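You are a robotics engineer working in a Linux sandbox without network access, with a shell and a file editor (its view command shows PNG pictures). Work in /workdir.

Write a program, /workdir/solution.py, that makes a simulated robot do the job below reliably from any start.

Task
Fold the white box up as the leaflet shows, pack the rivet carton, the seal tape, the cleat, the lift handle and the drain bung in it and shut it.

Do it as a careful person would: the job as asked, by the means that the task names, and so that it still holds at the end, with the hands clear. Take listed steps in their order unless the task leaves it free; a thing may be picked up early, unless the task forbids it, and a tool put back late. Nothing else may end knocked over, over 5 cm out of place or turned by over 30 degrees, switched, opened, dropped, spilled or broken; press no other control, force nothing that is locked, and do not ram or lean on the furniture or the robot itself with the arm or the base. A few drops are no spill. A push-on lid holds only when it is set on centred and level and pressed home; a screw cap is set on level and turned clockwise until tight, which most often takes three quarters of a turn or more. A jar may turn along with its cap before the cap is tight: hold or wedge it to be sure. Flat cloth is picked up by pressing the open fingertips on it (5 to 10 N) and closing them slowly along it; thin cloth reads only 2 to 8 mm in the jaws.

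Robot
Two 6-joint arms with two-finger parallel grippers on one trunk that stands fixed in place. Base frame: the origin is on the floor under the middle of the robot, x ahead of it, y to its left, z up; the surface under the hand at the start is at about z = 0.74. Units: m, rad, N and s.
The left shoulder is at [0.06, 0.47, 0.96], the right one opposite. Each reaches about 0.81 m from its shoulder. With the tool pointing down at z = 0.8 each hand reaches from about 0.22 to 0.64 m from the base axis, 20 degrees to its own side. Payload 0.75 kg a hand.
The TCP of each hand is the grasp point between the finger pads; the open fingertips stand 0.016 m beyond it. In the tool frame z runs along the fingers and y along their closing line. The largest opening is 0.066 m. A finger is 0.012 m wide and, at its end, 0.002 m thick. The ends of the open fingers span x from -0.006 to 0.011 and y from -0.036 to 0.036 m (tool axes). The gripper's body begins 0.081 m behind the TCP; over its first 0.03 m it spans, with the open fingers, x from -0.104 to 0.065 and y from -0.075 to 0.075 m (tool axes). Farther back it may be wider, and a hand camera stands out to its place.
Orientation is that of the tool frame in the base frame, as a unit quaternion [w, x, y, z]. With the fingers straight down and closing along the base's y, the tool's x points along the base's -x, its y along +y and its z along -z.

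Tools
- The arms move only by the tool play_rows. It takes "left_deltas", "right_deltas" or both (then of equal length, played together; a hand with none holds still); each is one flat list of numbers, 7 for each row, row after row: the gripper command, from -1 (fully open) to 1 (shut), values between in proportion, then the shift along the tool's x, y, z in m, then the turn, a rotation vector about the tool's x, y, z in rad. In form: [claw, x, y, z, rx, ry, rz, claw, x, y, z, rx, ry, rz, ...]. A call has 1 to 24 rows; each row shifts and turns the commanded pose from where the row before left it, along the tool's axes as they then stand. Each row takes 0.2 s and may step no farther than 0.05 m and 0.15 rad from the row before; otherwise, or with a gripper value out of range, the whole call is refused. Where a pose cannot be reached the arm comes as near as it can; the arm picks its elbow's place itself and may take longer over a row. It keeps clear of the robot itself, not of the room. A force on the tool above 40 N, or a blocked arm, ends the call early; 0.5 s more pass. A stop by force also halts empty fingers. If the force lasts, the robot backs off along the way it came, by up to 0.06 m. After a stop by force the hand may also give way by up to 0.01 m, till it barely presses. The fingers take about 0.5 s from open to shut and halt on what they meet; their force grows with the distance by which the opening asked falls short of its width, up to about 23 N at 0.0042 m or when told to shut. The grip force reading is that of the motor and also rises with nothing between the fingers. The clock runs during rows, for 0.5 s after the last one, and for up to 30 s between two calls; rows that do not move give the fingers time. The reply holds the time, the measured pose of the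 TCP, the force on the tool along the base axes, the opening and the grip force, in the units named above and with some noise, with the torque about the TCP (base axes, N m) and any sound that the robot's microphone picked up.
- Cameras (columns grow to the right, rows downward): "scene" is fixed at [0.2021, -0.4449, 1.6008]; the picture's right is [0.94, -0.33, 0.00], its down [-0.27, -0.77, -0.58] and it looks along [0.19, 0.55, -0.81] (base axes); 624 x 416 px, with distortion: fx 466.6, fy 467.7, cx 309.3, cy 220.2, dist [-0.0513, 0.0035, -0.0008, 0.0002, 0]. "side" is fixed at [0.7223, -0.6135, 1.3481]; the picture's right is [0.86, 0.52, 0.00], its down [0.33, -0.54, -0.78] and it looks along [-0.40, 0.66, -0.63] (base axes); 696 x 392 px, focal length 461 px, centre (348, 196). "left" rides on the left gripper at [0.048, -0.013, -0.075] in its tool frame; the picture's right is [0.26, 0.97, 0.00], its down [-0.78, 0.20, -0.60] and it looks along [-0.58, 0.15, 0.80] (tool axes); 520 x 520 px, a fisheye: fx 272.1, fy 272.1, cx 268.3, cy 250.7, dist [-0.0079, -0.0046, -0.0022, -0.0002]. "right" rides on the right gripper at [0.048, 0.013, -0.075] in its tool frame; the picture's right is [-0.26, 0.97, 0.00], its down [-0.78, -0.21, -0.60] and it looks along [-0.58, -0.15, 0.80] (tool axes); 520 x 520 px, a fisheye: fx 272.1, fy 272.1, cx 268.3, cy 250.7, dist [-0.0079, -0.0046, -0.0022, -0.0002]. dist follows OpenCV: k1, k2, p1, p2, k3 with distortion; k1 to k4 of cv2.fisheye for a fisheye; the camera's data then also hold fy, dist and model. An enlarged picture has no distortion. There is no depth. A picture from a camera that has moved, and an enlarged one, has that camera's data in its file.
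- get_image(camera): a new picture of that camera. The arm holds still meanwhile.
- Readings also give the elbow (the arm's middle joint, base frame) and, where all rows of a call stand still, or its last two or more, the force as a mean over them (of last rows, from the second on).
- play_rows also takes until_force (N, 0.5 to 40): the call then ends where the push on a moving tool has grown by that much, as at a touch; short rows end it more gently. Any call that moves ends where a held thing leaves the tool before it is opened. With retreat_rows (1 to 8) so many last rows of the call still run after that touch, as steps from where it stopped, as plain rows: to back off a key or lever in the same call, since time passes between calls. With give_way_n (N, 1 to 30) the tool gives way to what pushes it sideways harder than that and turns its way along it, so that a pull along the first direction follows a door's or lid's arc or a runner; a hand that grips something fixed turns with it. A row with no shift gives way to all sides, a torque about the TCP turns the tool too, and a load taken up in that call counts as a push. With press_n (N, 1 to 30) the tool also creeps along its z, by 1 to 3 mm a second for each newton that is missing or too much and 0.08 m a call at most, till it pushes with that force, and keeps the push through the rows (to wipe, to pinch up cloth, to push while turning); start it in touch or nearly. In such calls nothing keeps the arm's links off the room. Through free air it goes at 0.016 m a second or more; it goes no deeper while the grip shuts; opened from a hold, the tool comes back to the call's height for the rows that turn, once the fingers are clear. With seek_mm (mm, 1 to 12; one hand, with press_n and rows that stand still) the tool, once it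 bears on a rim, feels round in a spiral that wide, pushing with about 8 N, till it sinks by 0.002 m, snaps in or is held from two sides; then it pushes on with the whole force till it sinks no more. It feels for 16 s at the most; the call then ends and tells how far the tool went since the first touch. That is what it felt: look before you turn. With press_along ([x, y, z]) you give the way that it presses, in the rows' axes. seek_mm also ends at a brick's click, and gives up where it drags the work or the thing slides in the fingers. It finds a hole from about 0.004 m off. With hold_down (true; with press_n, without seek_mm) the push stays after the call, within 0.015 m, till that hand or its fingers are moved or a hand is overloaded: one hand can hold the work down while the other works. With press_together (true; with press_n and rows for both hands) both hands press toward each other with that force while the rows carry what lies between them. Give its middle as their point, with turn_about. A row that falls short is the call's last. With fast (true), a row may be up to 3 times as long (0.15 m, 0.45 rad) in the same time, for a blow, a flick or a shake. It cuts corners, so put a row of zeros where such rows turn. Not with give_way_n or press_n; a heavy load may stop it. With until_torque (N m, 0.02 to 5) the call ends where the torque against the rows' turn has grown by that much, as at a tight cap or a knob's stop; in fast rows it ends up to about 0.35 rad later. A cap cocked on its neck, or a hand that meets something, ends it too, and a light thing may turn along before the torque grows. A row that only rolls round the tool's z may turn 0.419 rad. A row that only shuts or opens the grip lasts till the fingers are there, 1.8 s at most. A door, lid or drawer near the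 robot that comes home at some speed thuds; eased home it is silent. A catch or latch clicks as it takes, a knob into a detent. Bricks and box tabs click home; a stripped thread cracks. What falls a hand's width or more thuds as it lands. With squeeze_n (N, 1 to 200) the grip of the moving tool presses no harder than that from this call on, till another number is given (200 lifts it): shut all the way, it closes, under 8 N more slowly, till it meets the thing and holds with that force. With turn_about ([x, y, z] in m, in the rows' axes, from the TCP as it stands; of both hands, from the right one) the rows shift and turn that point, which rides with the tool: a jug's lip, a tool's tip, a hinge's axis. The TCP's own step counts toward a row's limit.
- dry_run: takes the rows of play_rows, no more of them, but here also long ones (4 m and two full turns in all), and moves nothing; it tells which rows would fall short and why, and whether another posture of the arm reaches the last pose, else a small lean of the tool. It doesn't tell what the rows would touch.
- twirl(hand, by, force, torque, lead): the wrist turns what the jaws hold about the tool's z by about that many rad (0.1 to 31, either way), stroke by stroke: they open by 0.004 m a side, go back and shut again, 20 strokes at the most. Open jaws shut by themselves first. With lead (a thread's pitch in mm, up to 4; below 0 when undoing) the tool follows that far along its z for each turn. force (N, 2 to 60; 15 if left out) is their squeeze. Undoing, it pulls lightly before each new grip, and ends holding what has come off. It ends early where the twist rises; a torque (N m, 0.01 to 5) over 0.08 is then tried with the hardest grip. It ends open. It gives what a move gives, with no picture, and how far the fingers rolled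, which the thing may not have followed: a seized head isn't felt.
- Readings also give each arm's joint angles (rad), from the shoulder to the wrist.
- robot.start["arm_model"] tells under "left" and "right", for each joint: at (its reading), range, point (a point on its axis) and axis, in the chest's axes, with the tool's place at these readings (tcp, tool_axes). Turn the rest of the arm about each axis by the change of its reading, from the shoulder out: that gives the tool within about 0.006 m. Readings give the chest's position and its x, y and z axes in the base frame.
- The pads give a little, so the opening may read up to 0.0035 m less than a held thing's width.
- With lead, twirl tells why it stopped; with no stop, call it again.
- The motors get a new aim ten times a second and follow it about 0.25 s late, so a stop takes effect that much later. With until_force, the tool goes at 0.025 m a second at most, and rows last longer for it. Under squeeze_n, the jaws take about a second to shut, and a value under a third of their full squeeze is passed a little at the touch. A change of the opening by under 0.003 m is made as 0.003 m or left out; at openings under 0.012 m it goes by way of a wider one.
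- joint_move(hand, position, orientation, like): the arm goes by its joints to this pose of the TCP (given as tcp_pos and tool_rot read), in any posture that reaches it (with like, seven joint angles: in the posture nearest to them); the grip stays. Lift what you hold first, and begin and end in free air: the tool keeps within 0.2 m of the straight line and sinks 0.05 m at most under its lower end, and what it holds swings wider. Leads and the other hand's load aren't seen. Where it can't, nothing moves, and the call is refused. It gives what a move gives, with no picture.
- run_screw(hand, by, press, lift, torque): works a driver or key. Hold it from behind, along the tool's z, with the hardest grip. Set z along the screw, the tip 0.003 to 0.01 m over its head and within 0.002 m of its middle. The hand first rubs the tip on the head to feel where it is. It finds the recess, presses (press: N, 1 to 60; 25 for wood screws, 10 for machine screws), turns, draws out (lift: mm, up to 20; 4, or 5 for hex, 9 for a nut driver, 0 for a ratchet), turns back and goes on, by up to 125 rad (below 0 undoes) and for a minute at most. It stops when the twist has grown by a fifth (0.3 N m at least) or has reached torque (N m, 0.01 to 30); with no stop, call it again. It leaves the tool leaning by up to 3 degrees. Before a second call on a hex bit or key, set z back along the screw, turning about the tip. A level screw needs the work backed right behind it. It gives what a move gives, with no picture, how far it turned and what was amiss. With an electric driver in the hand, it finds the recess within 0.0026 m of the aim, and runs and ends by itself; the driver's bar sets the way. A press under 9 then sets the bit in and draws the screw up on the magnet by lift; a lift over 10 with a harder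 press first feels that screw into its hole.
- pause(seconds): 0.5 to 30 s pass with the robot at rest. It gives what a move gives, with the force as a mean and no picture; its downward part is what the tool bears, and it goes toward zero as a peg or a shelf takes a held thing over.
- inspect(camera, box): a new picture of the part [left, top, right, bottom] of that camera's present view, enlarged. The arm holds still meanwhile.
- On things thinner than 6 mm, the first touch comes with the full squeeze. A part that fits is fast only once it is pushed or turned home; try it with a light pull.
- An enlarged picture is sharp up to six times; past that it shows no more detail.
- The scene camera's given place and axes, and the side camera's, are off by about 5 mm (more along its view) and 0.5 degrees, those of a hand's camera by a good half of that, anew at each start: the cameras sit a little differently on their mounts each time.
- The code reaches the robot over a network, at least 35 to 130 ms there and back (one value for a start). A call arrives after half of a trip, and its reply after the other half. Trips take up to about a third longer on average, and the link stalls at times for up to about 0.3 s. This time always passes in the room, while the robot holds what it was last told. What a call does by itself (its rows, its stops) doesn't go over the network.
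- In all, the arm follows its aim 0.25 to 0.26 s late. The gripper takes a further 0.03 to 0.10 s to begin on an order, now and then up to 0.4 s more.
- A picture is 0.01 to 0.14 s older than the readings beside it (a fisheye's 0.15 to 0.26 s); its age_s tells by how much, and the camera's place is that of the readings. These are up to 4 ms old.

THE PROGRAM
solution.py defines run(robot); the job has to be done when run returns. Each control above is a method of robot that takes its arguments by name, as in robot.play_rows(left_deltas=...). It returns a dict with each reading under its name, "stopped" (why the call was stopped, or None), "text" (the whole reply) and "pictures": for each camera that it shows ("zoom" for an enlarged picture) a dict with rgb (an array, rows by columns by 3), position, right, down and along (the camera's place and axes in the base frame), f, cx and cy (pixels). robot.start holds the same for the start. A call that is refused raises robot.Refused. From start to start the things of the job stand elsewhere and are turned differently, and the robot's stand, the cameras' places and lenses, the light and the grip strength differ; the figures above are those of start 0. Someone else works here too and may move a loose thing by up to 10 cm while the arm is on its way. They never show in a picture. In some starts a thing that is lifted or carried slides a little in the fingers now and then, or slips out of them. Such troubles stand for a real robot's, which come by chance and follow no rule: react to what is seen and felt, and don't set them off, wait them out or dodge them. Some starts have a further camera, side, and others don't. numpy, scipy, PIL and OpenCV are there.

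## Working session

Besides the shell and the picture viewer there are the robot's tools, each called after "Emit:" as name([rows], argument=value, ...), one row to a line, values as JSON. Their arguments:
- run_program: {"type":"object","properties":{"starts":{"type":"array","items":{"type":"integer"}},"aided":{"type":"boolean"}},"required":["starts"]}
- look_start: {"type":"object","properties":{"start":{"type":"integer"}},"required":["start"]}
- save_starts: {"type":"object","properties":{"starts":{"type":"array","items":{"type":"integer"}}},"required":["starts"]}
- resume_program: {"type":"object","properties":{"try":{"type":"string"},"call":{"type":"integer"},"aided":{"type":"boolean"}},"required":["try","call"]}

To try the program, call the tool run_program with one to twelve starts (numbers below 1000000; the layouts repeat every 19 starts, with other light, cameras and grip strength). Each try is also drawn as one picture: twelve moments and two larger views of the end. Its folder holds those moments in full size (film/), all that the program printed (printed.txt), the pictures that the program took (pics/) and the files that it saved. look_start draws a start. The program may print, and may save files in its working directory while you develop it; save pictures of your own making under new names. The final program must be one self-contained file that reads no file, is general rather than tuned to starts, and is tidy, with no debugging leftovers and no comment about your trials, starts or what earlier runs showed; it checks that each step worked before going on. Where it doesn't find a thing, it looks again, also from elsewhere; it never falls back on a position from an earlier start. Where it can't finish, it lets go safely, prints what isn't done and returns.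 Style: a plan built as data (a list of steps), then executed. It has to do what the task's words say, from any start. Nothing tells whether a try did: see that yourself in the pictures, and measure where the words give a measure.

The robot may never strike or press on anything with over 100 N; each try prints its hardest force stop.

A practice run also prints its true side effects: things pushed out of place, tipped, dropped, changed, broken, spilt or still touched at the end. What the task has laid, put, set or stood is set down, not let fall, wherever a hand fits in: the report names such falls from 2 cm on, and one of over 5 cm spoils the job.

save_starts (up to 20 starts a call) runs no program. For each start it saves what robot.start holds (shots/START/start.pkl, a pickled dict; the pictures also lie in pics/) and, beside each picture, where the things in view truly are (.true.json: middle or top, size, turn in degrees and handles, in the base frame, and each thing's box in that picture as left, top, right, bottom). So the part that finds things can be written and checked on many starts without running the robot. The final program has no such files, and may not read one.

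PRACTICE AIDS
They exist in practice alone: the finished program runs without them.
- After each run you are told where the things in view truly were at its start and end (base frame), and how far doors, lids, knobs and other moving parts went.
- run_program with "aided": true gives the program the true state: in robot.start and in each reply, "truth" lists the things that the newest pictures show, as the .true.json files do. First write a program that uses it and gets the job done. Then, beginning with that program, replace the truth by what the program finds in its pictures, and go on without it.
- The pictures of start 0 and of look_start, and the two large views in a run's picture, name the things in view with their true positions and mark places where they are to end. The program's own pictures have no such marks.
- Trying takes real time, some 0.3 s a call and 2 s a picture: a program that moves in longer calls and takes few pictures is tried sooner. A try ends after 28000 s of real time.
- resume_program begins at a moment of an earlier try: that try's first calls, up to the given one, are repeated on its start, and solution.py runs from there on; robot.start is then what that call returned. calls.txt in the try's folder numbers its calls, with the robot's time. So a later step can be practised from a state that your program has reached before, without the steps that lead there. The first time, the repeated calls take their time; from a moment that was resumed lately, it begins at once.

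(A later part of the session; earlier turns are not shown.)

View /workdir/pics/a.png

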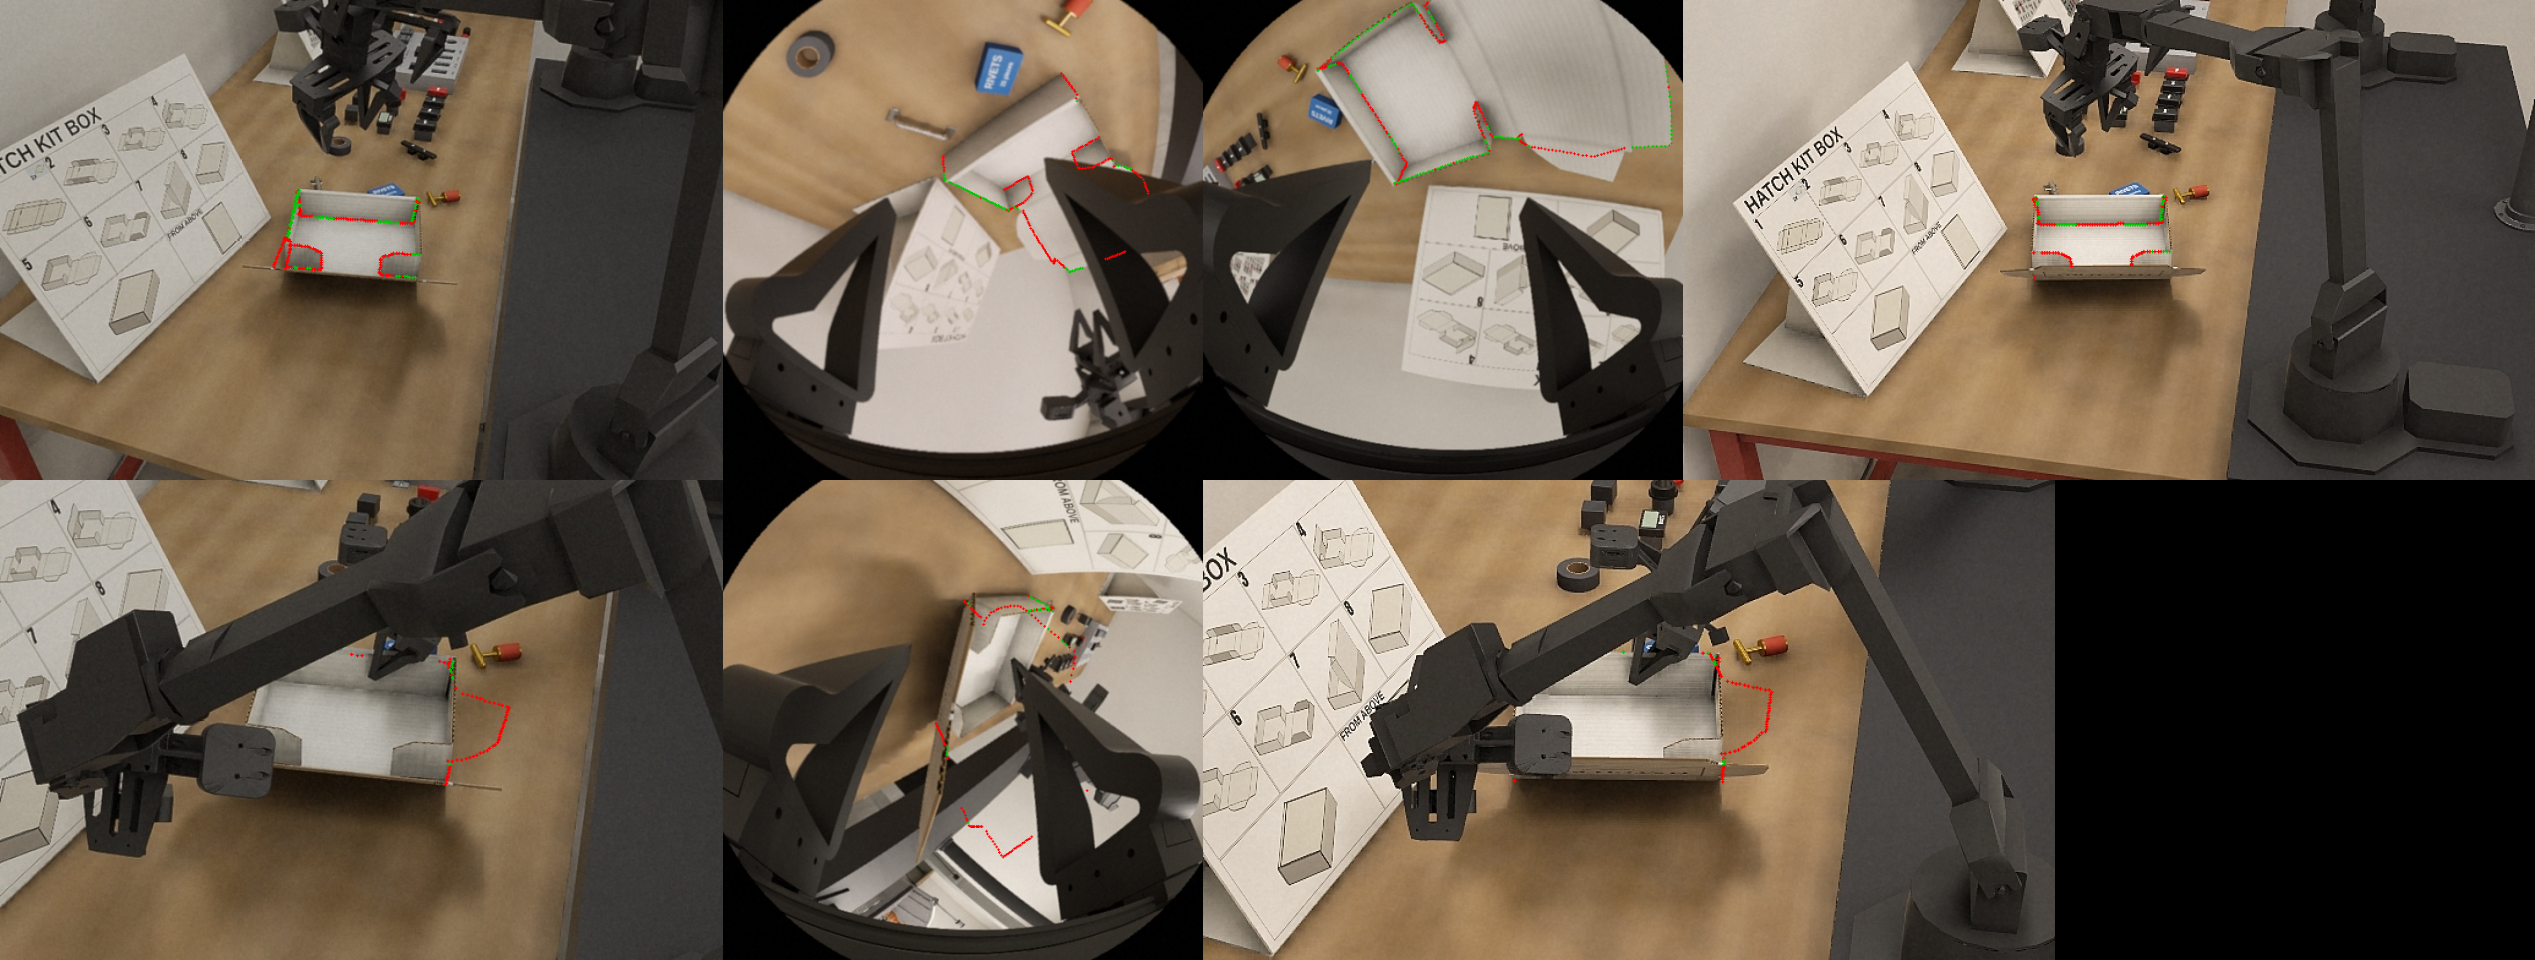

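```bash
cd /workdir && ls -d runs/09* runs/10* | wc -l && time python3 dev/evw.py 097 098 099 100 102 | tee /tmp/evw_before.txt
```

```text
59
098_start247 30 d27@585
098_start251 25 lid86/94@556
098_start256 33 flap49/66@606
098_start258 34 nfe95/86@283 lid36/49@712 flap78/66@712 lid4/9@733 flap65/73@733 lid10/21@757 flap84/73@757
098_start259 26 lid86/94@578
098_start261 25 d9@125 d10@141 d10@155 d10@168 d10@182 d9@196 d9@212 d9@219 d10@259 d9@283 d12@293 d12@298 d10@307 d11@311 d11@320 d11@345 d10@354 d10@358 d9@367 d10@371 d10@380 d10@498
098_start264 25 d18@515
098_start265 26 d9@320 lid84/94@596
099_start266 25 lid84/93@537
099_start269 25 lid84/94@515
099_start270 25 lid86/94@579
099_start272 25 lid86/93@531
099_start275 31 lid86/93@803
099_start277 26 fw86/94@341
099_start278 26 d23@293 fw79/95@315 lid86/94@516
099_start280 30 d11@316 d10@343 d9@357 nw68/78@401 d9@415
099_start281 25 lid84/95@568
099_start284 25 lid84/93@570
100_start275 25 lid88/94@654
100_start286 25 ffe10/-10@93 fw90/95@311 lid86/95@489
100_start290 25 lid84/93@576
100_start293 25 lid88/94@505
100_start298 26 lid86/94@551
100_start301 26 lid86/95@586
100_start302 25 lid88/93@491
102_start305 28 ffe15/-11@94 d11@318 lid86/94@549
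102_start312 31 lid86/95@793
857 looks 62 bad 393 s
real	6m33.894s
user	12m27.294s
sys	0m4.240s
```

```bash
cd /workdir && cat > /tmp/r2.py <<'E'
__name__='x'
exec(open('/tmp/r1.py').read())
j,log=load('102_start305',318)
V=views101(j,log,[('392_zoom','scene'),('395_zoom','side')])
b1,V1,loose,es=watch_at('102_start305',323)
b2,V2,loose,es=watch_at('099_start278',315)
ims=[]
for v in V+V1+V2[:3]:
    g=cv2.GaussianBlur(np.log(v.rgb.astype(np.float32).mean(2)+10),(0,0),0.8)
    d=np.abs(g-cv2.GaussianBlur(g,(0,0),2.0))
    im=v.rgb[:,:,::-1].copy(); brown=v.bare>0
    print(np.percentile(d[v.bare>4],[50,90,99]))
    im[brown]=(im[brown]*[.5,1,.5]).astype(np.uint8); im[brown&(d>0.025)]=(0,0,255); ims.append(im)
sheet(ims,480,3)
E
python3 /tmp/r2.py
```

```text
[0.01 0.02 0.08]
[0.01 0.02 0.15]
[0.01 0.02 0.06]
[0.   0.01 0.11]
[0.01 0.02 0.09]
[0.01 0.02 0.14]
[0.   0.01 0.15]
[0.   0.01 0.09]
```

View /workdir/pics/a.png

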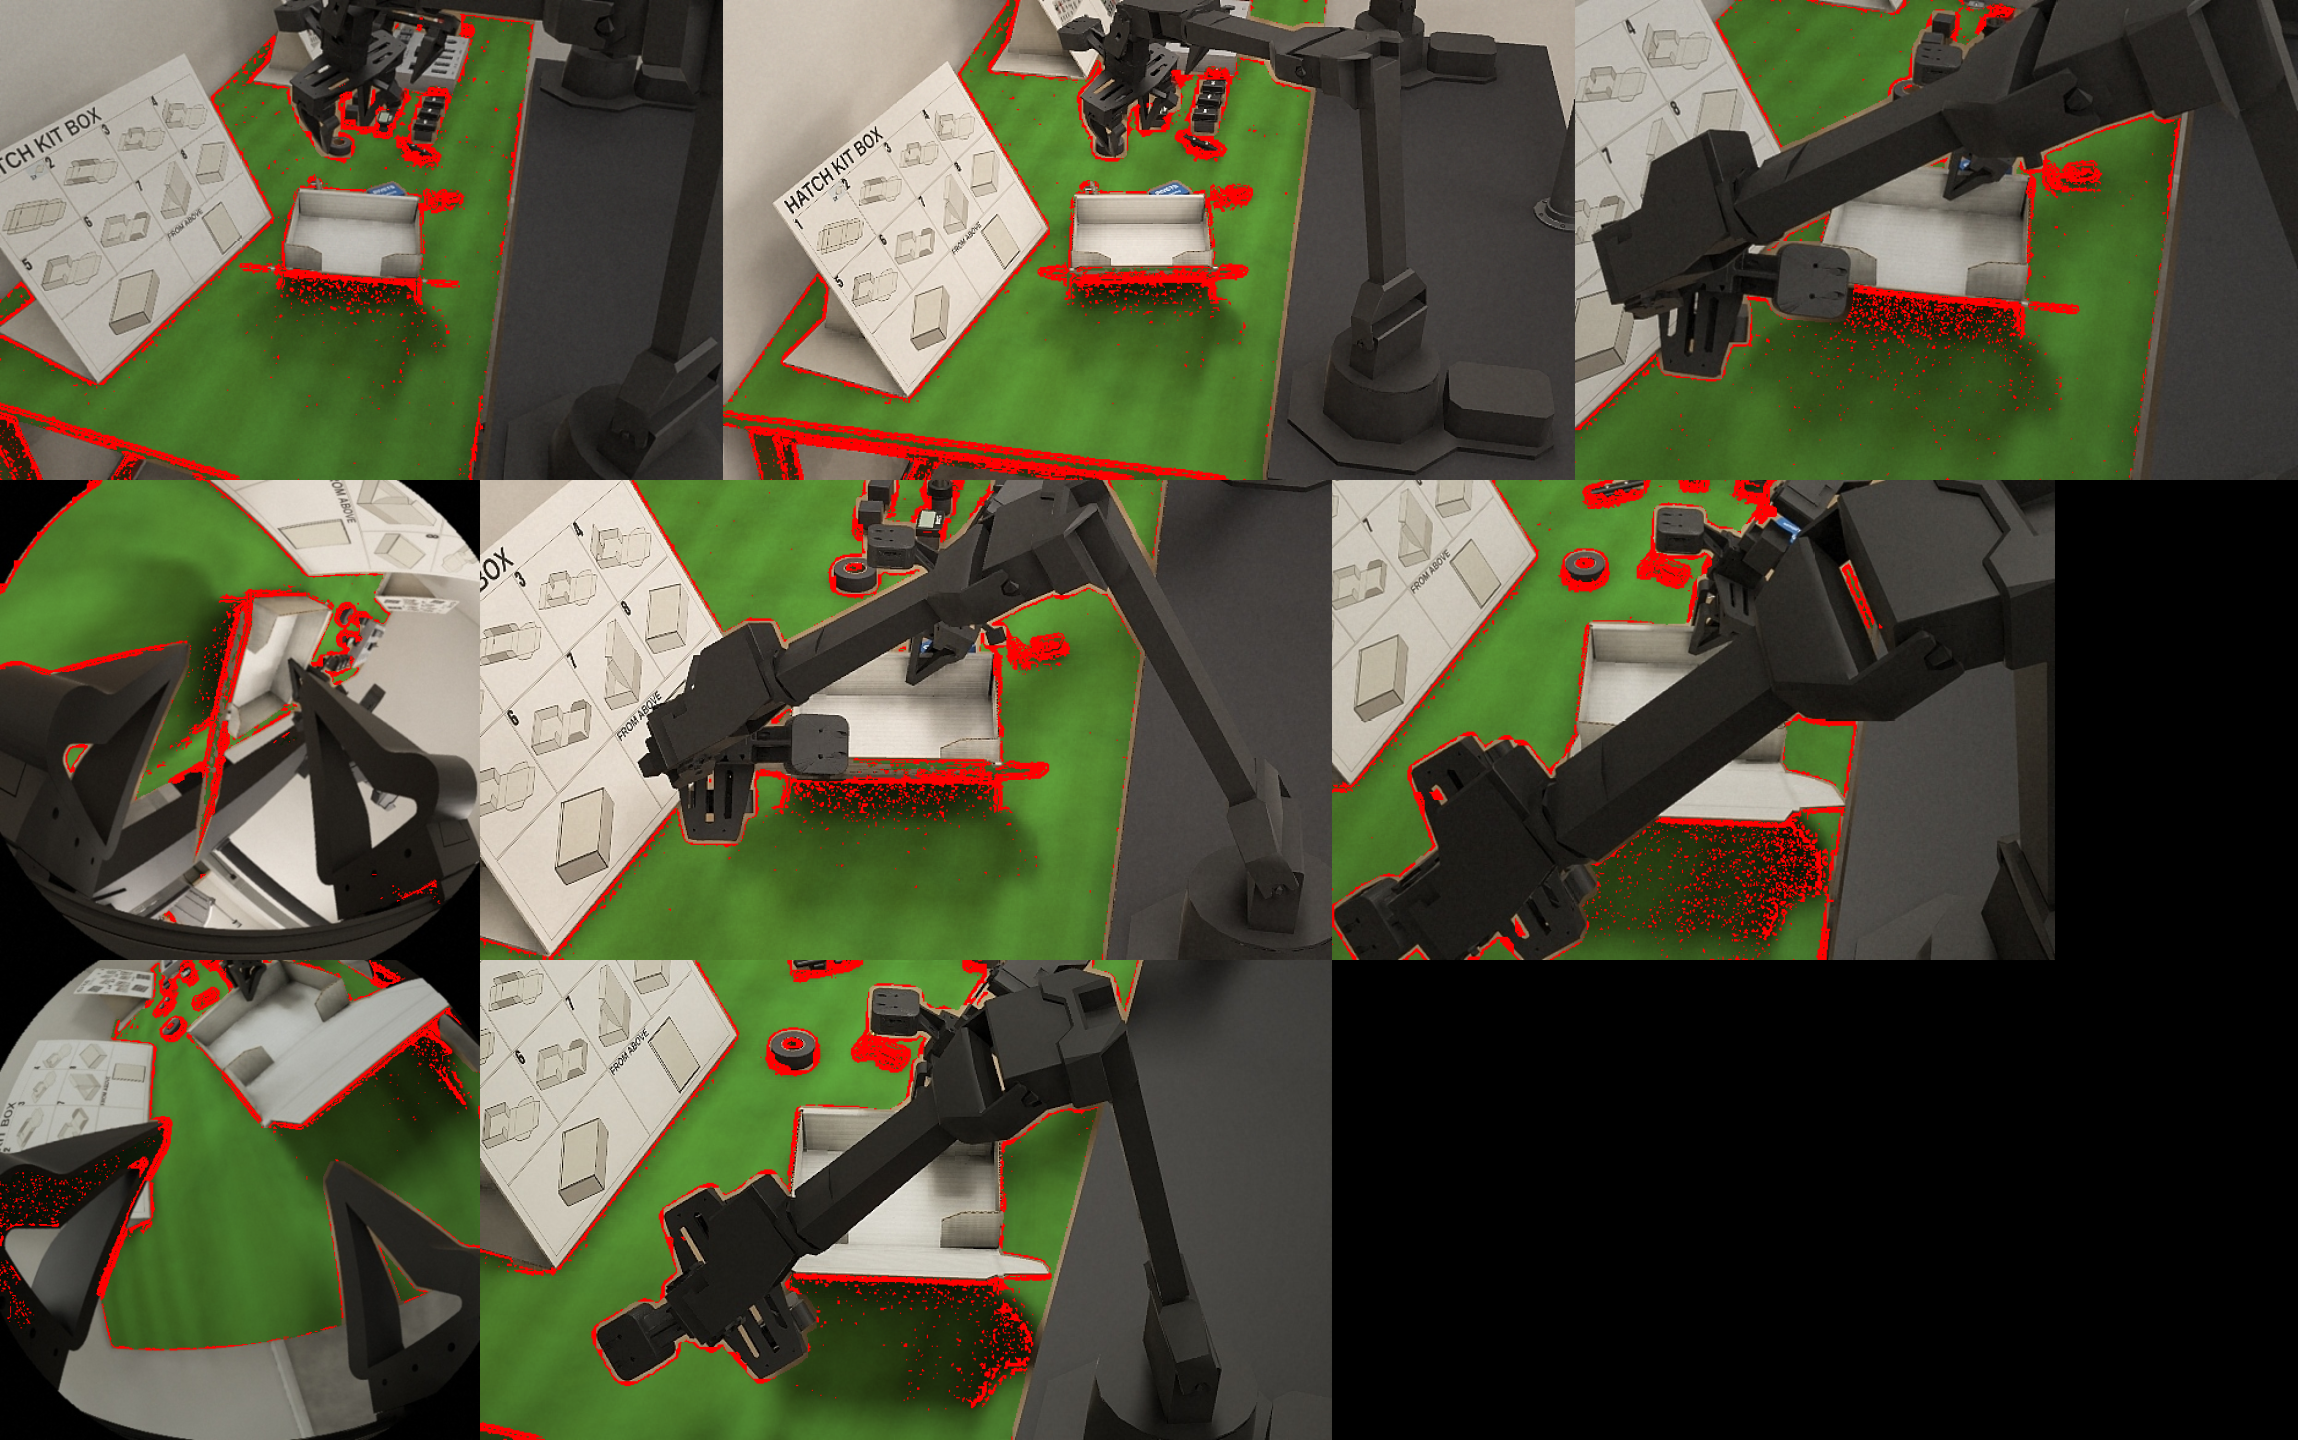

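```bash
cd /workdir && cat > /tmp/e.py <<'E'
exec(open('dev/ed.py').read())
ed('vision','''        """How deep each pixel lies in the bare, brown table."""
        brown = self.pale < 0.72 * np.percentile(self.pale[~self.dark], 95)
        return cv2.distanceTransform(np.uint8(brown & (self.hidden == 0)), cv2.DIST_L2, 3)''',
'''        """How deep each pixel lies in the bare table. Board seen edge-on or from below is brown too, but not smooth."""
        brown = (self.pale < 0.72 * np.percentile(self.pale[~self.dark], 95)) & (self.hidden == 0)
        light = cv2.GaussianBlur(np.sqrt(self.rgb.mean(2, dtype=np.float32)), (0, 0), 0.8)
        detail = cv2.GaussianBlur(np.abs(light - cv2.GaussianBlur(light, (0, 0), 1.6)), (0, 0), 1.0)
        smooth = detail < 3 * np.median(detail[brown]) if brown.any() else False
        return cv2.distanceTransform(np.uint8(brown & smooth), cv2.DIST_L2, 3)''')
E
python3 /tmp/e.py; cat > /tmp/r2.py <<'E'
__name__='x'
exec(open('/tmp/r1.py').read())
j,log=load('102_start305',318)
V=views101(j,log,[('392_zoom','scene'),('395_zoom','side')])
b1,V1,loose,es=watch_at('102_start305',323)
b2,V2,loose,es=watch_at('099_start278',315)
ims=[]
for v in V+V1+V2[1:2]:
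    im=v.rgb[:,:,::-1].copy(); im[...,1]=np.clip(im[...,1]+np.minimum(v.bare,6)*20,0,255); ims.append(im)
sheet(ims,400,3)
E
python3 /tmp/r1.py | sed 's/np.float[0-9]*//g' | awk 'NR<17 || NR%2==1'; python3 /tmp/r2.py
```

```text
['scene', 'right', 'left', 'side'] {'back': (-4, 100), 'far wing': (-4, 100)}
388 843 40.41039446424645 -0.2500091950804292 [0.42 0.06]
-4 [(3.6), (14.9), (29.9), (6.3)]
4 [(1.6), (17.6), (34.0), (4.6)]
12 [(-7.5), (14.5), (15.7), (0.5)]
20 [(-33.2), (11.8), (8.0), (-13.7)]
28 [(-39.6), (10.8), (-4.1), (-31.6)]
36 [(-38.6), (8.0), (-14.1), (-39.5)]
44 [(-40.9), (5.1), (-18.8), (-39.7)]
52 [(-43.3), (3.3), (-20.3), (-18.3)]
60 [(-45.5), (-2.7), (-15.8), (-18.0)]
68 [(-47.5), (-7.0), (-10.8), (-32.9)]
76 [(-44.5), (-7.4), (-6.3), (-9.9)]
84 [(-35.2), (-7.5), (-10.4), (3.8)]
92 [(-19.2), (-7.7), (-7.6), (5.3)]
100 [(-6.3), (-7.8), (-5.4), (-0.0)]
151 371 40.0 41.487826841014076
22 [(-182.8), (-59.1), (-179.9)]
26 [(-181.8), (-48.4), (-168.0)]
30 [(-165.6), (-25.9), (-127.7)]
34 [(-81.8), (-24.5), (-84.7)]
38 [(-37.8), (-5.5), (4.1)]
42 [(-2.8), (6.3), (-9.5)]
46 [(-50.7), (5.9), (-29.6)]
50 [(-64.6), (7.1), (-48.8)]
54 [(-62.6), (5.9), (-55.5)]
58 [(-35.9), (7.0), (-60.1)]
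62 [(-57.0), (6.2), (-57.0)]
```

View /workdir/pics/a.png

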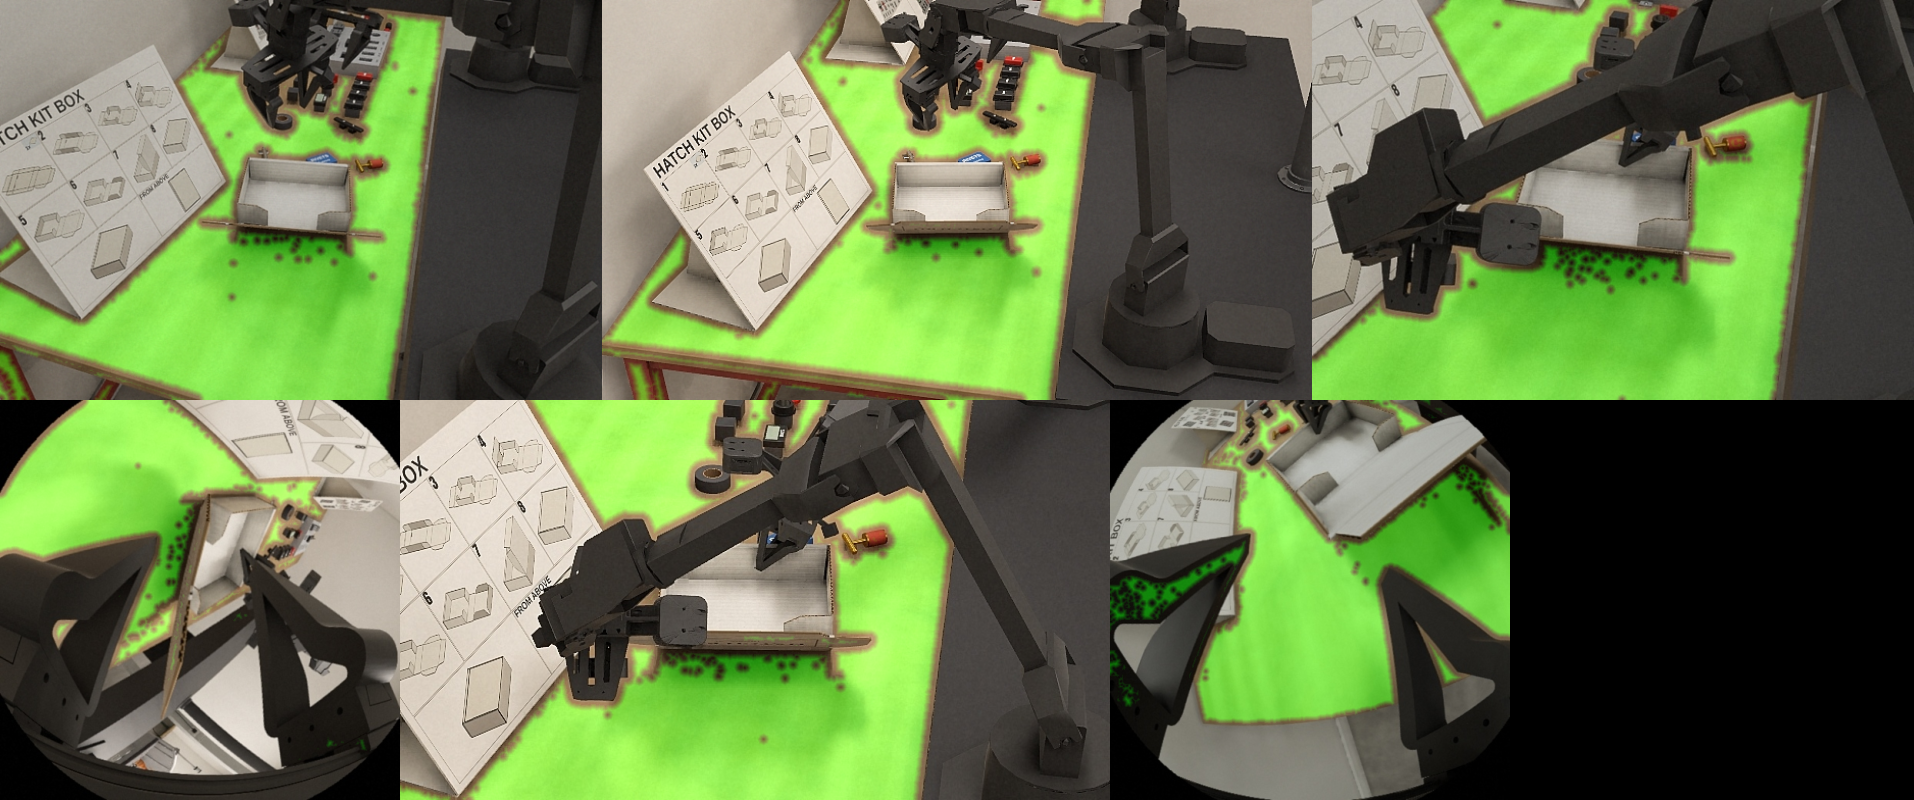

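```bash
cd /workdir && cat > /tmp/e.py <<'E'
exec(open('dev/ed.py').read())
ed('vision','''        smooth = detail < 3 * np.median(detail[brown]) if brown.any() else False''','''        smooth = cv2.erode(detail, None) < 2.6 * np.median(detail[brown]) if brown.any() else False''')
E
python3 /tmp/e.py; python3 /tmp/r1.py | sed 's/np.float[0-9]*//g' | awk 'NR<5 || NR==16|| NR==17|| (NR>25 && NR<32)'; (python3 dev/evw.py 097 098 099 100 102 > /tmp/evw_after.txt 2>&1 &) ; cat > /tmp/c1.py <<'E'
exec(open('/workdir/dev/vt.py').read())
j,log=load('102_start312',508); rig=j.rig
for n in list(range(524,535))+list(range(560,570)):
    e=log.get(n)
    if e and e['kind']=='move':
        q=ik('right',read_pose(e['r'],'right')); t=rig.cal.tool('right',q)@TIP
        print(n,t[:3,3].round(3),'z',t[:3,2],'x',t[:3,0],q,e['r']['right_ft_force'])
sheet([view_of('102_start312',log[n]).rgb[:,:,::-1] for n in (524,532,533,534,567,568,569,603) if log.get(n,{}).get('kind')=='pic'],400,4)
E
python3 /tmp/c1.py
```

```text
['scene', 'right', 'left', 'side'] {'back': (-4, 100), 'far wing': (-4, 100)}
388 843 40.41039446424645 -0.2500091950804292 [0.42 0.06]
-4 [(3.6), (14.9), (29.9), (6.3)]
4 [(1.6), (17.6), (34.0), (4.6)]
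100 [(-9.7), (-7.8), (-5.4), (-0.0)]
151 371 40.0 41.487826841014076
36 [(-90.7), (-28.3), (-36.8)]
38 [(-60.9), (-6.2), (4.0)]
40 [(-8.7), (-7.0), (-0.3)]
42 [(-2.8), (6.3), (-9.5)]
44 [(-31.2), (3.2), (-16.1)]
46 [(-55.4), (4.8), (-32.5)]
525 [ 0.66 -0.14  0.77] z [ 0.45  0.27 -0.85] x [-0.72 -0.45 -0.53] [ 0.5   1.01  0.93  0.03  0.6  -0.05] [-7.7, -4.5, 1.5]
526 [ 0.65 -0.14  0.77] z [ 0.45  0.27 -0.85] x [-0.72 -0.45 -0.53] [ 0.51  1.01  0.93  0.03  0.6  -0.05] [3.9, 1.2, 0.4]
527 [ 0.65 -0.14  0.75] z [ 0.45  0.27 -0.85] x [-0.72 -0.45 -0.52] [ 0.51  1.07  0.92  0.03  0.57 -0.05] [-6.7, -4.2, 2.0]
528 [ 0.66 -0.14  0.75] z [ 0.45  0.28 -0.85] x [-0.72 -0.45 -0.53] [ 0.51  1.07  0.91  0.04  0.55 -0.07] [-4.3, -1.7, 1.9]
529 [ 0.65 -0.14  0.83] z [ 0.44  0.28 -0.85] x [-0.72 -0.45 -0.52] [ 0.51  0.94  0.89  0.03  0.72 -0.04] [0.4, 0.3, -2.7]
530 [0.33 0.07 0.83] z [ 0.08  0.51 -0.85] x [-0.14 -0.84 -0.52] [ 1.05  0.67  1.39  0.33  0.55 -0.57] [3.4, 5.7, -2.6]
531 [0.3  0.08 0.83] z [ 0.04  0.52 -0.85] x [-0.09 -0.85 -0.52] [ 1.1   0.65  1.43  0.36  0.54 -0.62] [4.0, 6.9, -2.2]
561 [ 0.65 -0.14  0.77] z [ 0.45  0.28 -0.85] x [-0.72 -0.45 -0.53] [ 0.51  0.99  0.98  0.03  0.58 -0.05] [-7.2, -4.1, 2.0]
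562 [ 0.65 -0.14  0.75] z [ 0.45  0.28 -0.85] x [-0.72 -0.45 -0.52] [ 0.51  1.05  0.96  0.03  0.54 -0.05] [-6.3, -4.1, 2.1]
563 [ 0.65 -0.14  0.75] z [ 0.45  0.28 -0.85] x [-0.72 -0.45 -0.53] [ 0.51  1.05  0.96  0.04  0.54 -0.05] [-8.4, -4.5, 2.0]
564 [ 0.65 -0.14  0.83] z [ 0.45  0.27 -0.85] x [-0.72 -0.45 -0.52] [ 0.51  0.92  0.93  0.02  0.7  -0.04] [0.6, -0.9, -2.7]
565 [0.33 0.1  0.83] z [ 0.01  0.52 -0.86] x [-0.03 -0.86 -0.52] [ 1.05  0.78  1.18  0.37  0.69 -0.69] [4.2, 6.9, -2.2]
566 [0.27 0.12 0.83] z [-0.07  0.52 -0.85] x [ 0.1  -0.84 -0.52] [ 1.14  0.76  1.23  0.43  0.68 -0.8 ] [3.7, 7.1, -1.8]
```

View /workdir/pics/a.png

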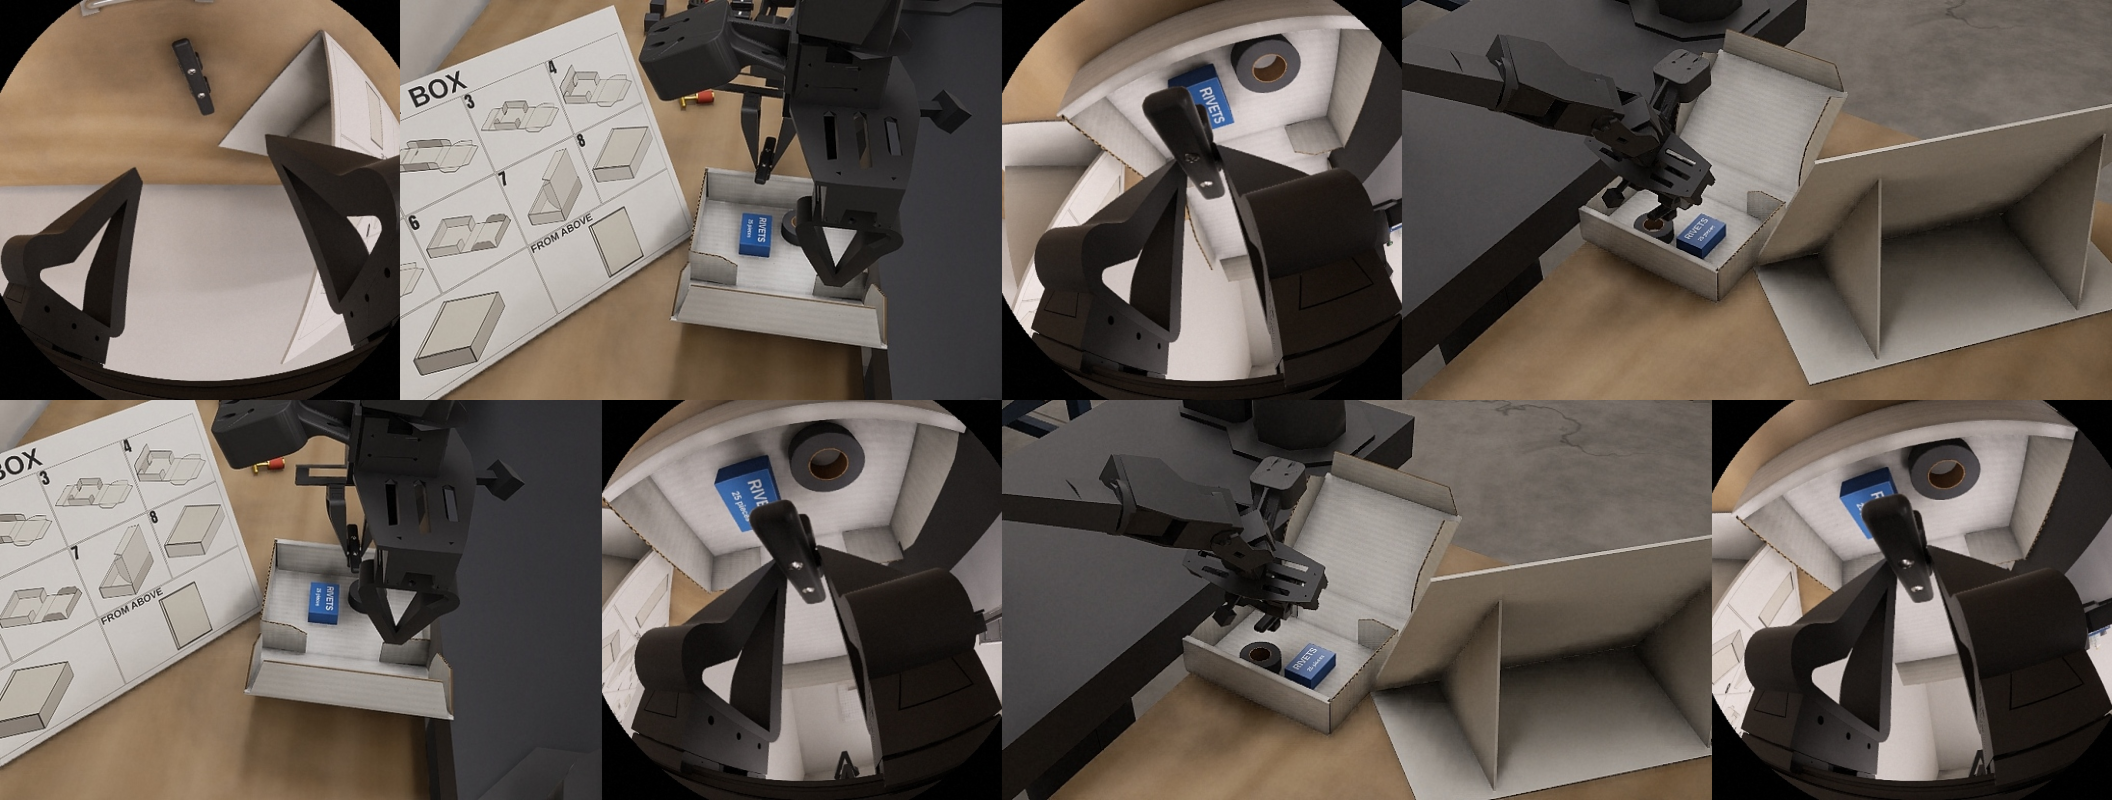

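```bash
cd /workdir && cat > /tmp/c2.py <<'E'
exec(open('/workdir/dev/vt.py').read())
import os
for d in sorted(glob.glob('runs/099*')+glob.glob('runs/100*')+glob.glob('runs/102*')):
    run=os.path.basename(d); log=pickle.load(open(d+'/log.pkl','rb')); out=[]
    for e in log:
        if e['kind']=='pic' and e['name'] in HANDS:
            for t in e.get('truth') or []:
                if t['name'] in ('cleat','lift handle','drain bung','seal tape','rivet carton') and t['centre'][2]>0.79 and (t['tilt']>8 or t['centre'][2]<0.828): out.append(f"{e['n']} {t['name']} z{t['centre'][2]} tilt{t['tilt']} g{e['gaps'][e['name']]*1000:.0f}")
    if out: print(run,out)
E
python3 /tmp/c2.py; grep -n "CARRY" dev/{moves,packing,job,rig}.py
```

```text
099_start266 ['499 drain bung z0.838 tilt11 g18']
099_start269 ['478 drain bung z0.84 tilt11 g19']
099_start270 ['540 drain bung z0.837 tilt11 g19']
099_start272 ['495 drain bung z0.84 tilt12 g18']
099_start275 ['768 drain bung z0.838 tilt179 g18']
099_start277 ['540 drain bung z0.839 tilt12 g18']
099_start278 ['479 drain bung z0.839 tilt12 g19']
099_start280 ['560 drain bung z0.836 tilt12 g19']
099_start281 ['533 drain bung z0.84 tilt12 g19']
099_start284 ['533 drain bung z0.839 tilt13 g18']
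100_start275 ['610 drain bung z0.841 tilt11 g19']
100_start286 ['455 drain bung z0.838 tilt10 g19']
100_start287 ['536 drain bung z0.837 tilt11 g19']
100_start290 ['538 drain bung z0.839 tilt11 g18']
100_start292 ['513 drain bung z0.833 tilt12 g19']
100_start293 ['471 drain bung z0.836 tilt11 g19']
100_start295 ['539 drain bung z0.837 tilt15 g19']
100_start298 ['514 drain bung z0.836 tilt11 g19']
100_start301 ['550 drain bung z0.839 tilt11 g18']
100_start302 ['452 drain bung z0.835 tilt11 g19']
102_start305 ['515 drain bung z0.838 tilt11 g18']
102_start312 ['747 drain bung z0.839 tilt10 g18']
dev/moves.py:5:CARRY = 0.085
dev/packing.py:20:        room = min(joint_room(rig.joints_for(hand, g)) for g in (goal, goal.but(UP * CARRY)))
dev/job.py:542:        lift = UP * (0.001 if drawn else CARRY)
dev/job.py:569:            rig.move(squeeze=squeeze, **{hand: drop.but(UP * CARRY)})
dev/job.py:576:        rig.move(**{hand: [here] * 4 + [here.but(UP * (drop.p[2] + CARRY - here.p[2]))]})
dev/job.py:649:                    above = rig.goal[h].but(UP * max(back.p[2] + CARRY - rig.goal[h].p[2], 0))
dev/job.py:650:                    rig.move(squeeze=7, **{h: [above] + rig.way(h, above, back.but(UP * CARRY)) + [back]})
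```

```bash
cd /workdir && cat > /tmp/c3.py <<'E'
exec(open('/workdir/dev/vt.py').read())
j,log=load('102_start312',508); rig=j.rig
for n in (524,532,533,534,535,560,568,569):
    print(n,[(t['name'],t['centre'],t['yaw'],t['tilt']) for t in log[n]['truth'] if t['name'] in('cleat','white box')])
def G(n):
    t=rig.cal.tool('right',ik('right',read_pose(log[n]['r'],'right')))@TIP; return Goal(t[:3,3],t[:3,:3],0.017)
B=box_balls(j.box,0.01)
for g in rig.way('right',G(529),G(531)):
    b=body('right',rig.joints_for('right',g),0.017); D=cdist(b[:,:3],B[:,:3])-b[:,3:]; i,k=np.unravel_index(D.argmin(),D.shape)
    low=(b[:,2]-b[:,3]).argmin()
    print(g.p.round(3),round(D.min()*1000),i,b[i,:3].round(3),'lowest',low,b[low].round(3), 'ground',round(rig.ground.room(b)*1000))
print(len(FINGER),len(HOUSING))
for n in (529,530,531): print(log[n]['r']['time'])
v=view_of('102_start312',log[534]); w=view_of('102_start312',log[569])
sheet([v.rgb[:,:,::-1],w.rgb[:,:,::-1]],600,2)
E
python3 /tmp/c3.py
```

```text
524 [('white box', [0.376, 0.059, 0.741], -4.0, 0), ('cleat', [0.652, -0.144, 0.749], -148.0, 0)]
532 [('white box', [0.278, 0.113, 0.741], -1.0, 0), ('cleat', [0.303, 0.066, 0.833], -97.0, 3)]
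533 [('white box', [0.278, 0.113, 0.741], -1.0, 0), ('cleat', [0.303, 0.066, 0.833], -97.0, 3)]
534 [('white box', [0.278, 0.113, 0.741], -1.0, 0), ('cleat', [0.303, 0.066, 0.833], -97.0, 3)]
535 [('white box', [0.278, 0.113, 0.741], -1.0, 0), ('cleat', [0.303, 0.066, 0.833], -97.0, 3)]
560 [('white box', [0.339, 0.115, 0.741], 7.0, 0), ('cleat', [0.648, -0.141, 0.749], -148.0, 0)]
568 [('white box', [0.277, 0.131, 0.741], 0.0, 0), ('cleat', [0.274, 0.109, 0.831], -84.0, 3)]
569 [('white box', [0.277, 0.131, 0.741], 0.0, 0), ('cleat', [0.274, 0.109, 0.831], -84.0, 3)]
[ 0.63 -0.11  0.83] 144 113 [ 0.53 -0.08  0.9 ] lowest 59 [ 0.63 -0.12  0.83  0.  ] ground 41
[ 0.61 -0.09  0.83] 128 113 [ 0.51 -0.07  0.9 ] lowest 59 [ 0.61 -0.09  0.83  0.  ] ground 36
[ 0.58 -0.06  0.83] 110 20 [ 0.54 -0.06  0.86] lowest 59 [ 0.59 -0.07  0.83  0.  ] ground 44
[ 0.56 -0.04  0.83] 88 18 [ 0.52 -0.04  0.85] lowest 59 [ 0.56 -0.04  0.83  0.  ] ground 49
[ 0.53 -0.02  0.83] 69 16 [ 0.51 -0.02  0.84] lowest 59 [ 0.54 -0.02  0.83  0.  ] ground 49
[ 0.5  -0.    0.83] 49 15 [0.49 0.01 0.83] lowest 59 [ 0.51 -0.01  0.83  0.  ] ground 62
[0.48 0.01 0.83] 39 15 [0.46 0.02 0.83] lowest 59 [0.48 0.01 0.83 0.  ] ground 82
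[0.45 0.03 0.83] 40 59 [0.46 0.03 0.83] lowest 59 [0.46 0.03 0.83 0.  ] ground 92
[0.42 0.04 0.83] 55 59 [0.43 0.04 0.83] lowest 59 [0.43 0.04 0.83 0.  ] ground 103
[0.39 0.05 0.83] 73 60 [0.4  0.04 0.84] lowest 59 [0.4  0.05 0.83 0.  ] ground 108
[0.36 0.06 0.83] 78 62 [0.37 0.04 0.85] lowest 15 [0.35 0.07 0.83 0.  ] ground 118
[0.33 0.07 0.83] 67 15 [0.32 0.07 0.83] lowest 15 [0.32 0.07 0.83 0.  ] ground 127
[0.3  0.08 0.83] 47 15 [0.29 0.08 0.83] lowest 15 [0.29 0.08 0.83 0.  ] ground 132
44 86
905.4
911.0
912.0
```

View /workdir/pics/a.png

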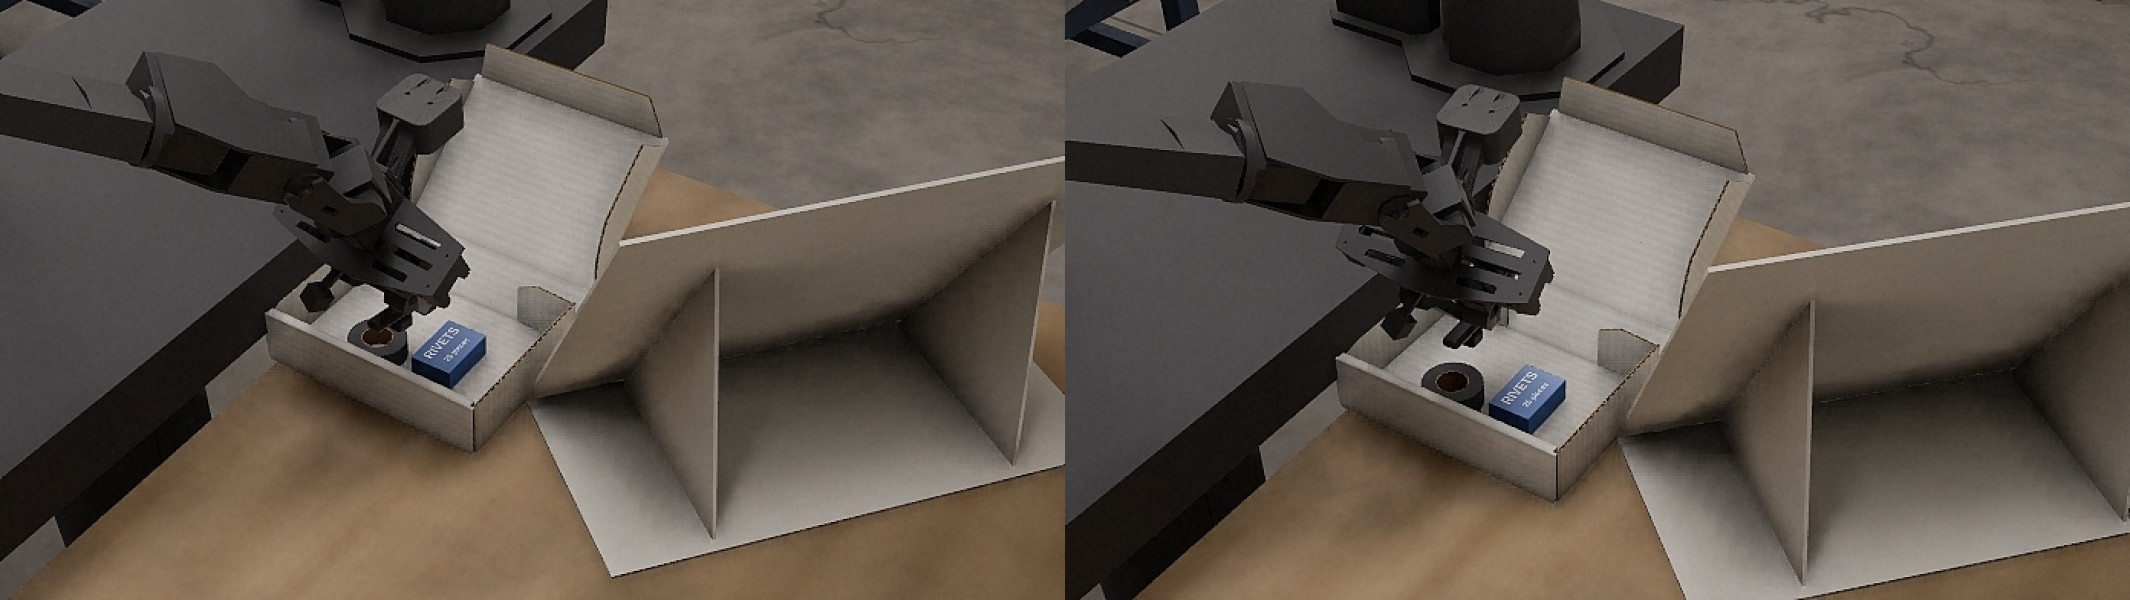

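```bash
cd /workdir && cat > dev/x2.py <<'E'
def experiment(j):
    old = Rig.move; count=[0]
    def stepwise(self, speed=0.1, rest=0, trims=None, squeeze=200, **paths):
        p = paths.get('right')
        if speed == 0.12 and isinstance(p, list) and len(p) > 8:
            for g in p:
                old(self, speed, rest, trims, squeeze, right=g)
                show('step', 'right'); peek(60, -40, 0.2, cams=('side',))
            raise SystemError
        return old(self, speed, rest, trims, squeeze, **paths)
    Rig.move = stepwise
    j.pack('cleat')
E
python3 dev/mk.py x2 102_start312 508
```

```text
(no output)
```

Emit:
resume_program(try="102_start312", call=508, aided=true)

```text
start 312: the program ran to its end; ended at 918 s after 45 calls; force stops 0; side effects: kit box left side is still touched; kit cleat is still touched; picture: runs/103_start312/film.png
truly, at the start (base frame, m): white box middle [0.414, 0.066, 0.741], turned -7.0 degrees; rivet carton middle [0.511, -0.313, 0.75], turned 100.0 degrees; white box inside top [0.415, 0.068, 0.743], turned -7.0 degrees; seal tape middle [0.512, -0.201, 0.749], turned 89.0 degrees; cleat middle [0.635, -0.118, 0.749], turned 175.0 degrees; lift handle middle [0.582, -0.198, 0.75], turned 102.0 degrees; drain bung middle [0.42, -0.189, 0.75], turned 17.0 degrees; white box left side middle [0.289, 0.081, 0.741], turned to 0.0 degrees (shut 90.0, open 0.0); lamp rocker middle [0.37, -0.38, 0.759], turned -87.0 degrees; white box inner wall middle [0.396, -0.089, 0.741], turned to -0.0 degrees (shut 90.0, open 0.0); white box left front ear middle [0.277, -0.021, 0.741], turned to -0.0 degrees (shut 90.0, open 0.0); white box front wall middle [0.402, -0.034, 0.741], turned to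 -0.0 degrees (shut 90.0, open 0.0); white box wall top middle [0.399, -0.062, 0.741], turned to -0.0 degrees (shut 90.0, open 0.0); white box left back ear middle [0.301, 0.181, 0.741], turned to 0.0 degrees (shut 90.0, open 0.0); white box back wall middle [0.426, 0.167, 0.741], turned to -0.0 degrees (shut 90.0, open 0.0); voltmeter middle [0.455, -0.395, 0.754], turned -86.0 degrees
truly, at the end (base frame, m): white box middle [0.277, 0.111, 0.741], turned 0.0 degrees; rivet carton middle [0.305, 0.109, 0.753], turned 91.0 degrees; white box inside top [0.277, 0.113, 0.743], turned 0.0 degrees; seal tape middle [0.248, 0.087, 0.752], turned -33.0 degrees; cleat middle [0.303, 0.064, 0.833], turned -97.0 degrees; lift handle middle [0.582, -0.198, 0.75], turned 102.0 degrees; drain bung middle [0.42, -0.189, 0.75], turned 17.0 degrees; white box wall top middle [0.277, 0.038, 0.79], turned to 91.1 degrees (shut 90.0, open 0.0); white box inner wall middle [0.277, 0.041, 0.766], turned to 88.1 degrees (shut 90.0, open 0.0); white box front wall middle [0.277, 0.034, 0.766], turned to 89.4 degrees (shut 90.0, open 0.0); white box right front ear middle [0.349, 0.038, 0.766], turned to 89.6 degrees (shut 90.0, open 0.0); white box right side middle [0.379, 0.111, 0.766], turned to 89.9 degrees (shut 90.0, open 0.0); white box left front ear middle [0.205, 0.038, 0.766], turned to 89.6 degrees (shut 90.0, open 0.0); white box right back ear middle [0.351, 0.186, 0.766], turned to 85.9 degrees (shut 90.0, open 0.0); white box left side middle [0.176, 0.111, 0.766], turned to 90.1 degrees (shut 90.0, open 0.0); white box back wall middle [0.277, 0.208, 0.756], turned to 35.6 degrees (shut 90.0, open 0.0)
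truly, parts that move: white box left side turns from 90 (shut) to 0 (open) degrees: 0 at the start, 0 to 151.2 on the way, 90.1 at the end; white box inner wall turns from 90 (shut) to 0 (open) degrees: -0 at the start, -0 to 107.6 on the way, 88.1 at the end; white box left front ear turns from 90 (shut) to 0 (open) degrees: -0 at the start, -37.4 to 152.9 on the way, 89.6 at the end; white box front wall turns from 90 (shut) to 0 (open) degrees: -0 at the start, -2.8 to 90.6 on the way, 89.4 at the end; white box wall top turns from 90 (shut) to 0 (open) degrees: -0 at the start, -0.2 to 97.4 on the way, 91.1 at the end; white box left back ear turns from 90 (shut) to 0 (open) degrees: 0 at the start, -37.8 to 154 on the way, 85.8 at the end; white box back wall turns from 90 (shut) to 0 (open) degrees: -0 at the start, -1.1 to 37.4 on the way, 35.6 at the end; white box left lid wing turns from 90 (shut) to 0 (open) degrees: 0 at the start, 0 to 164.6 on the way, 92.4 at the end
```

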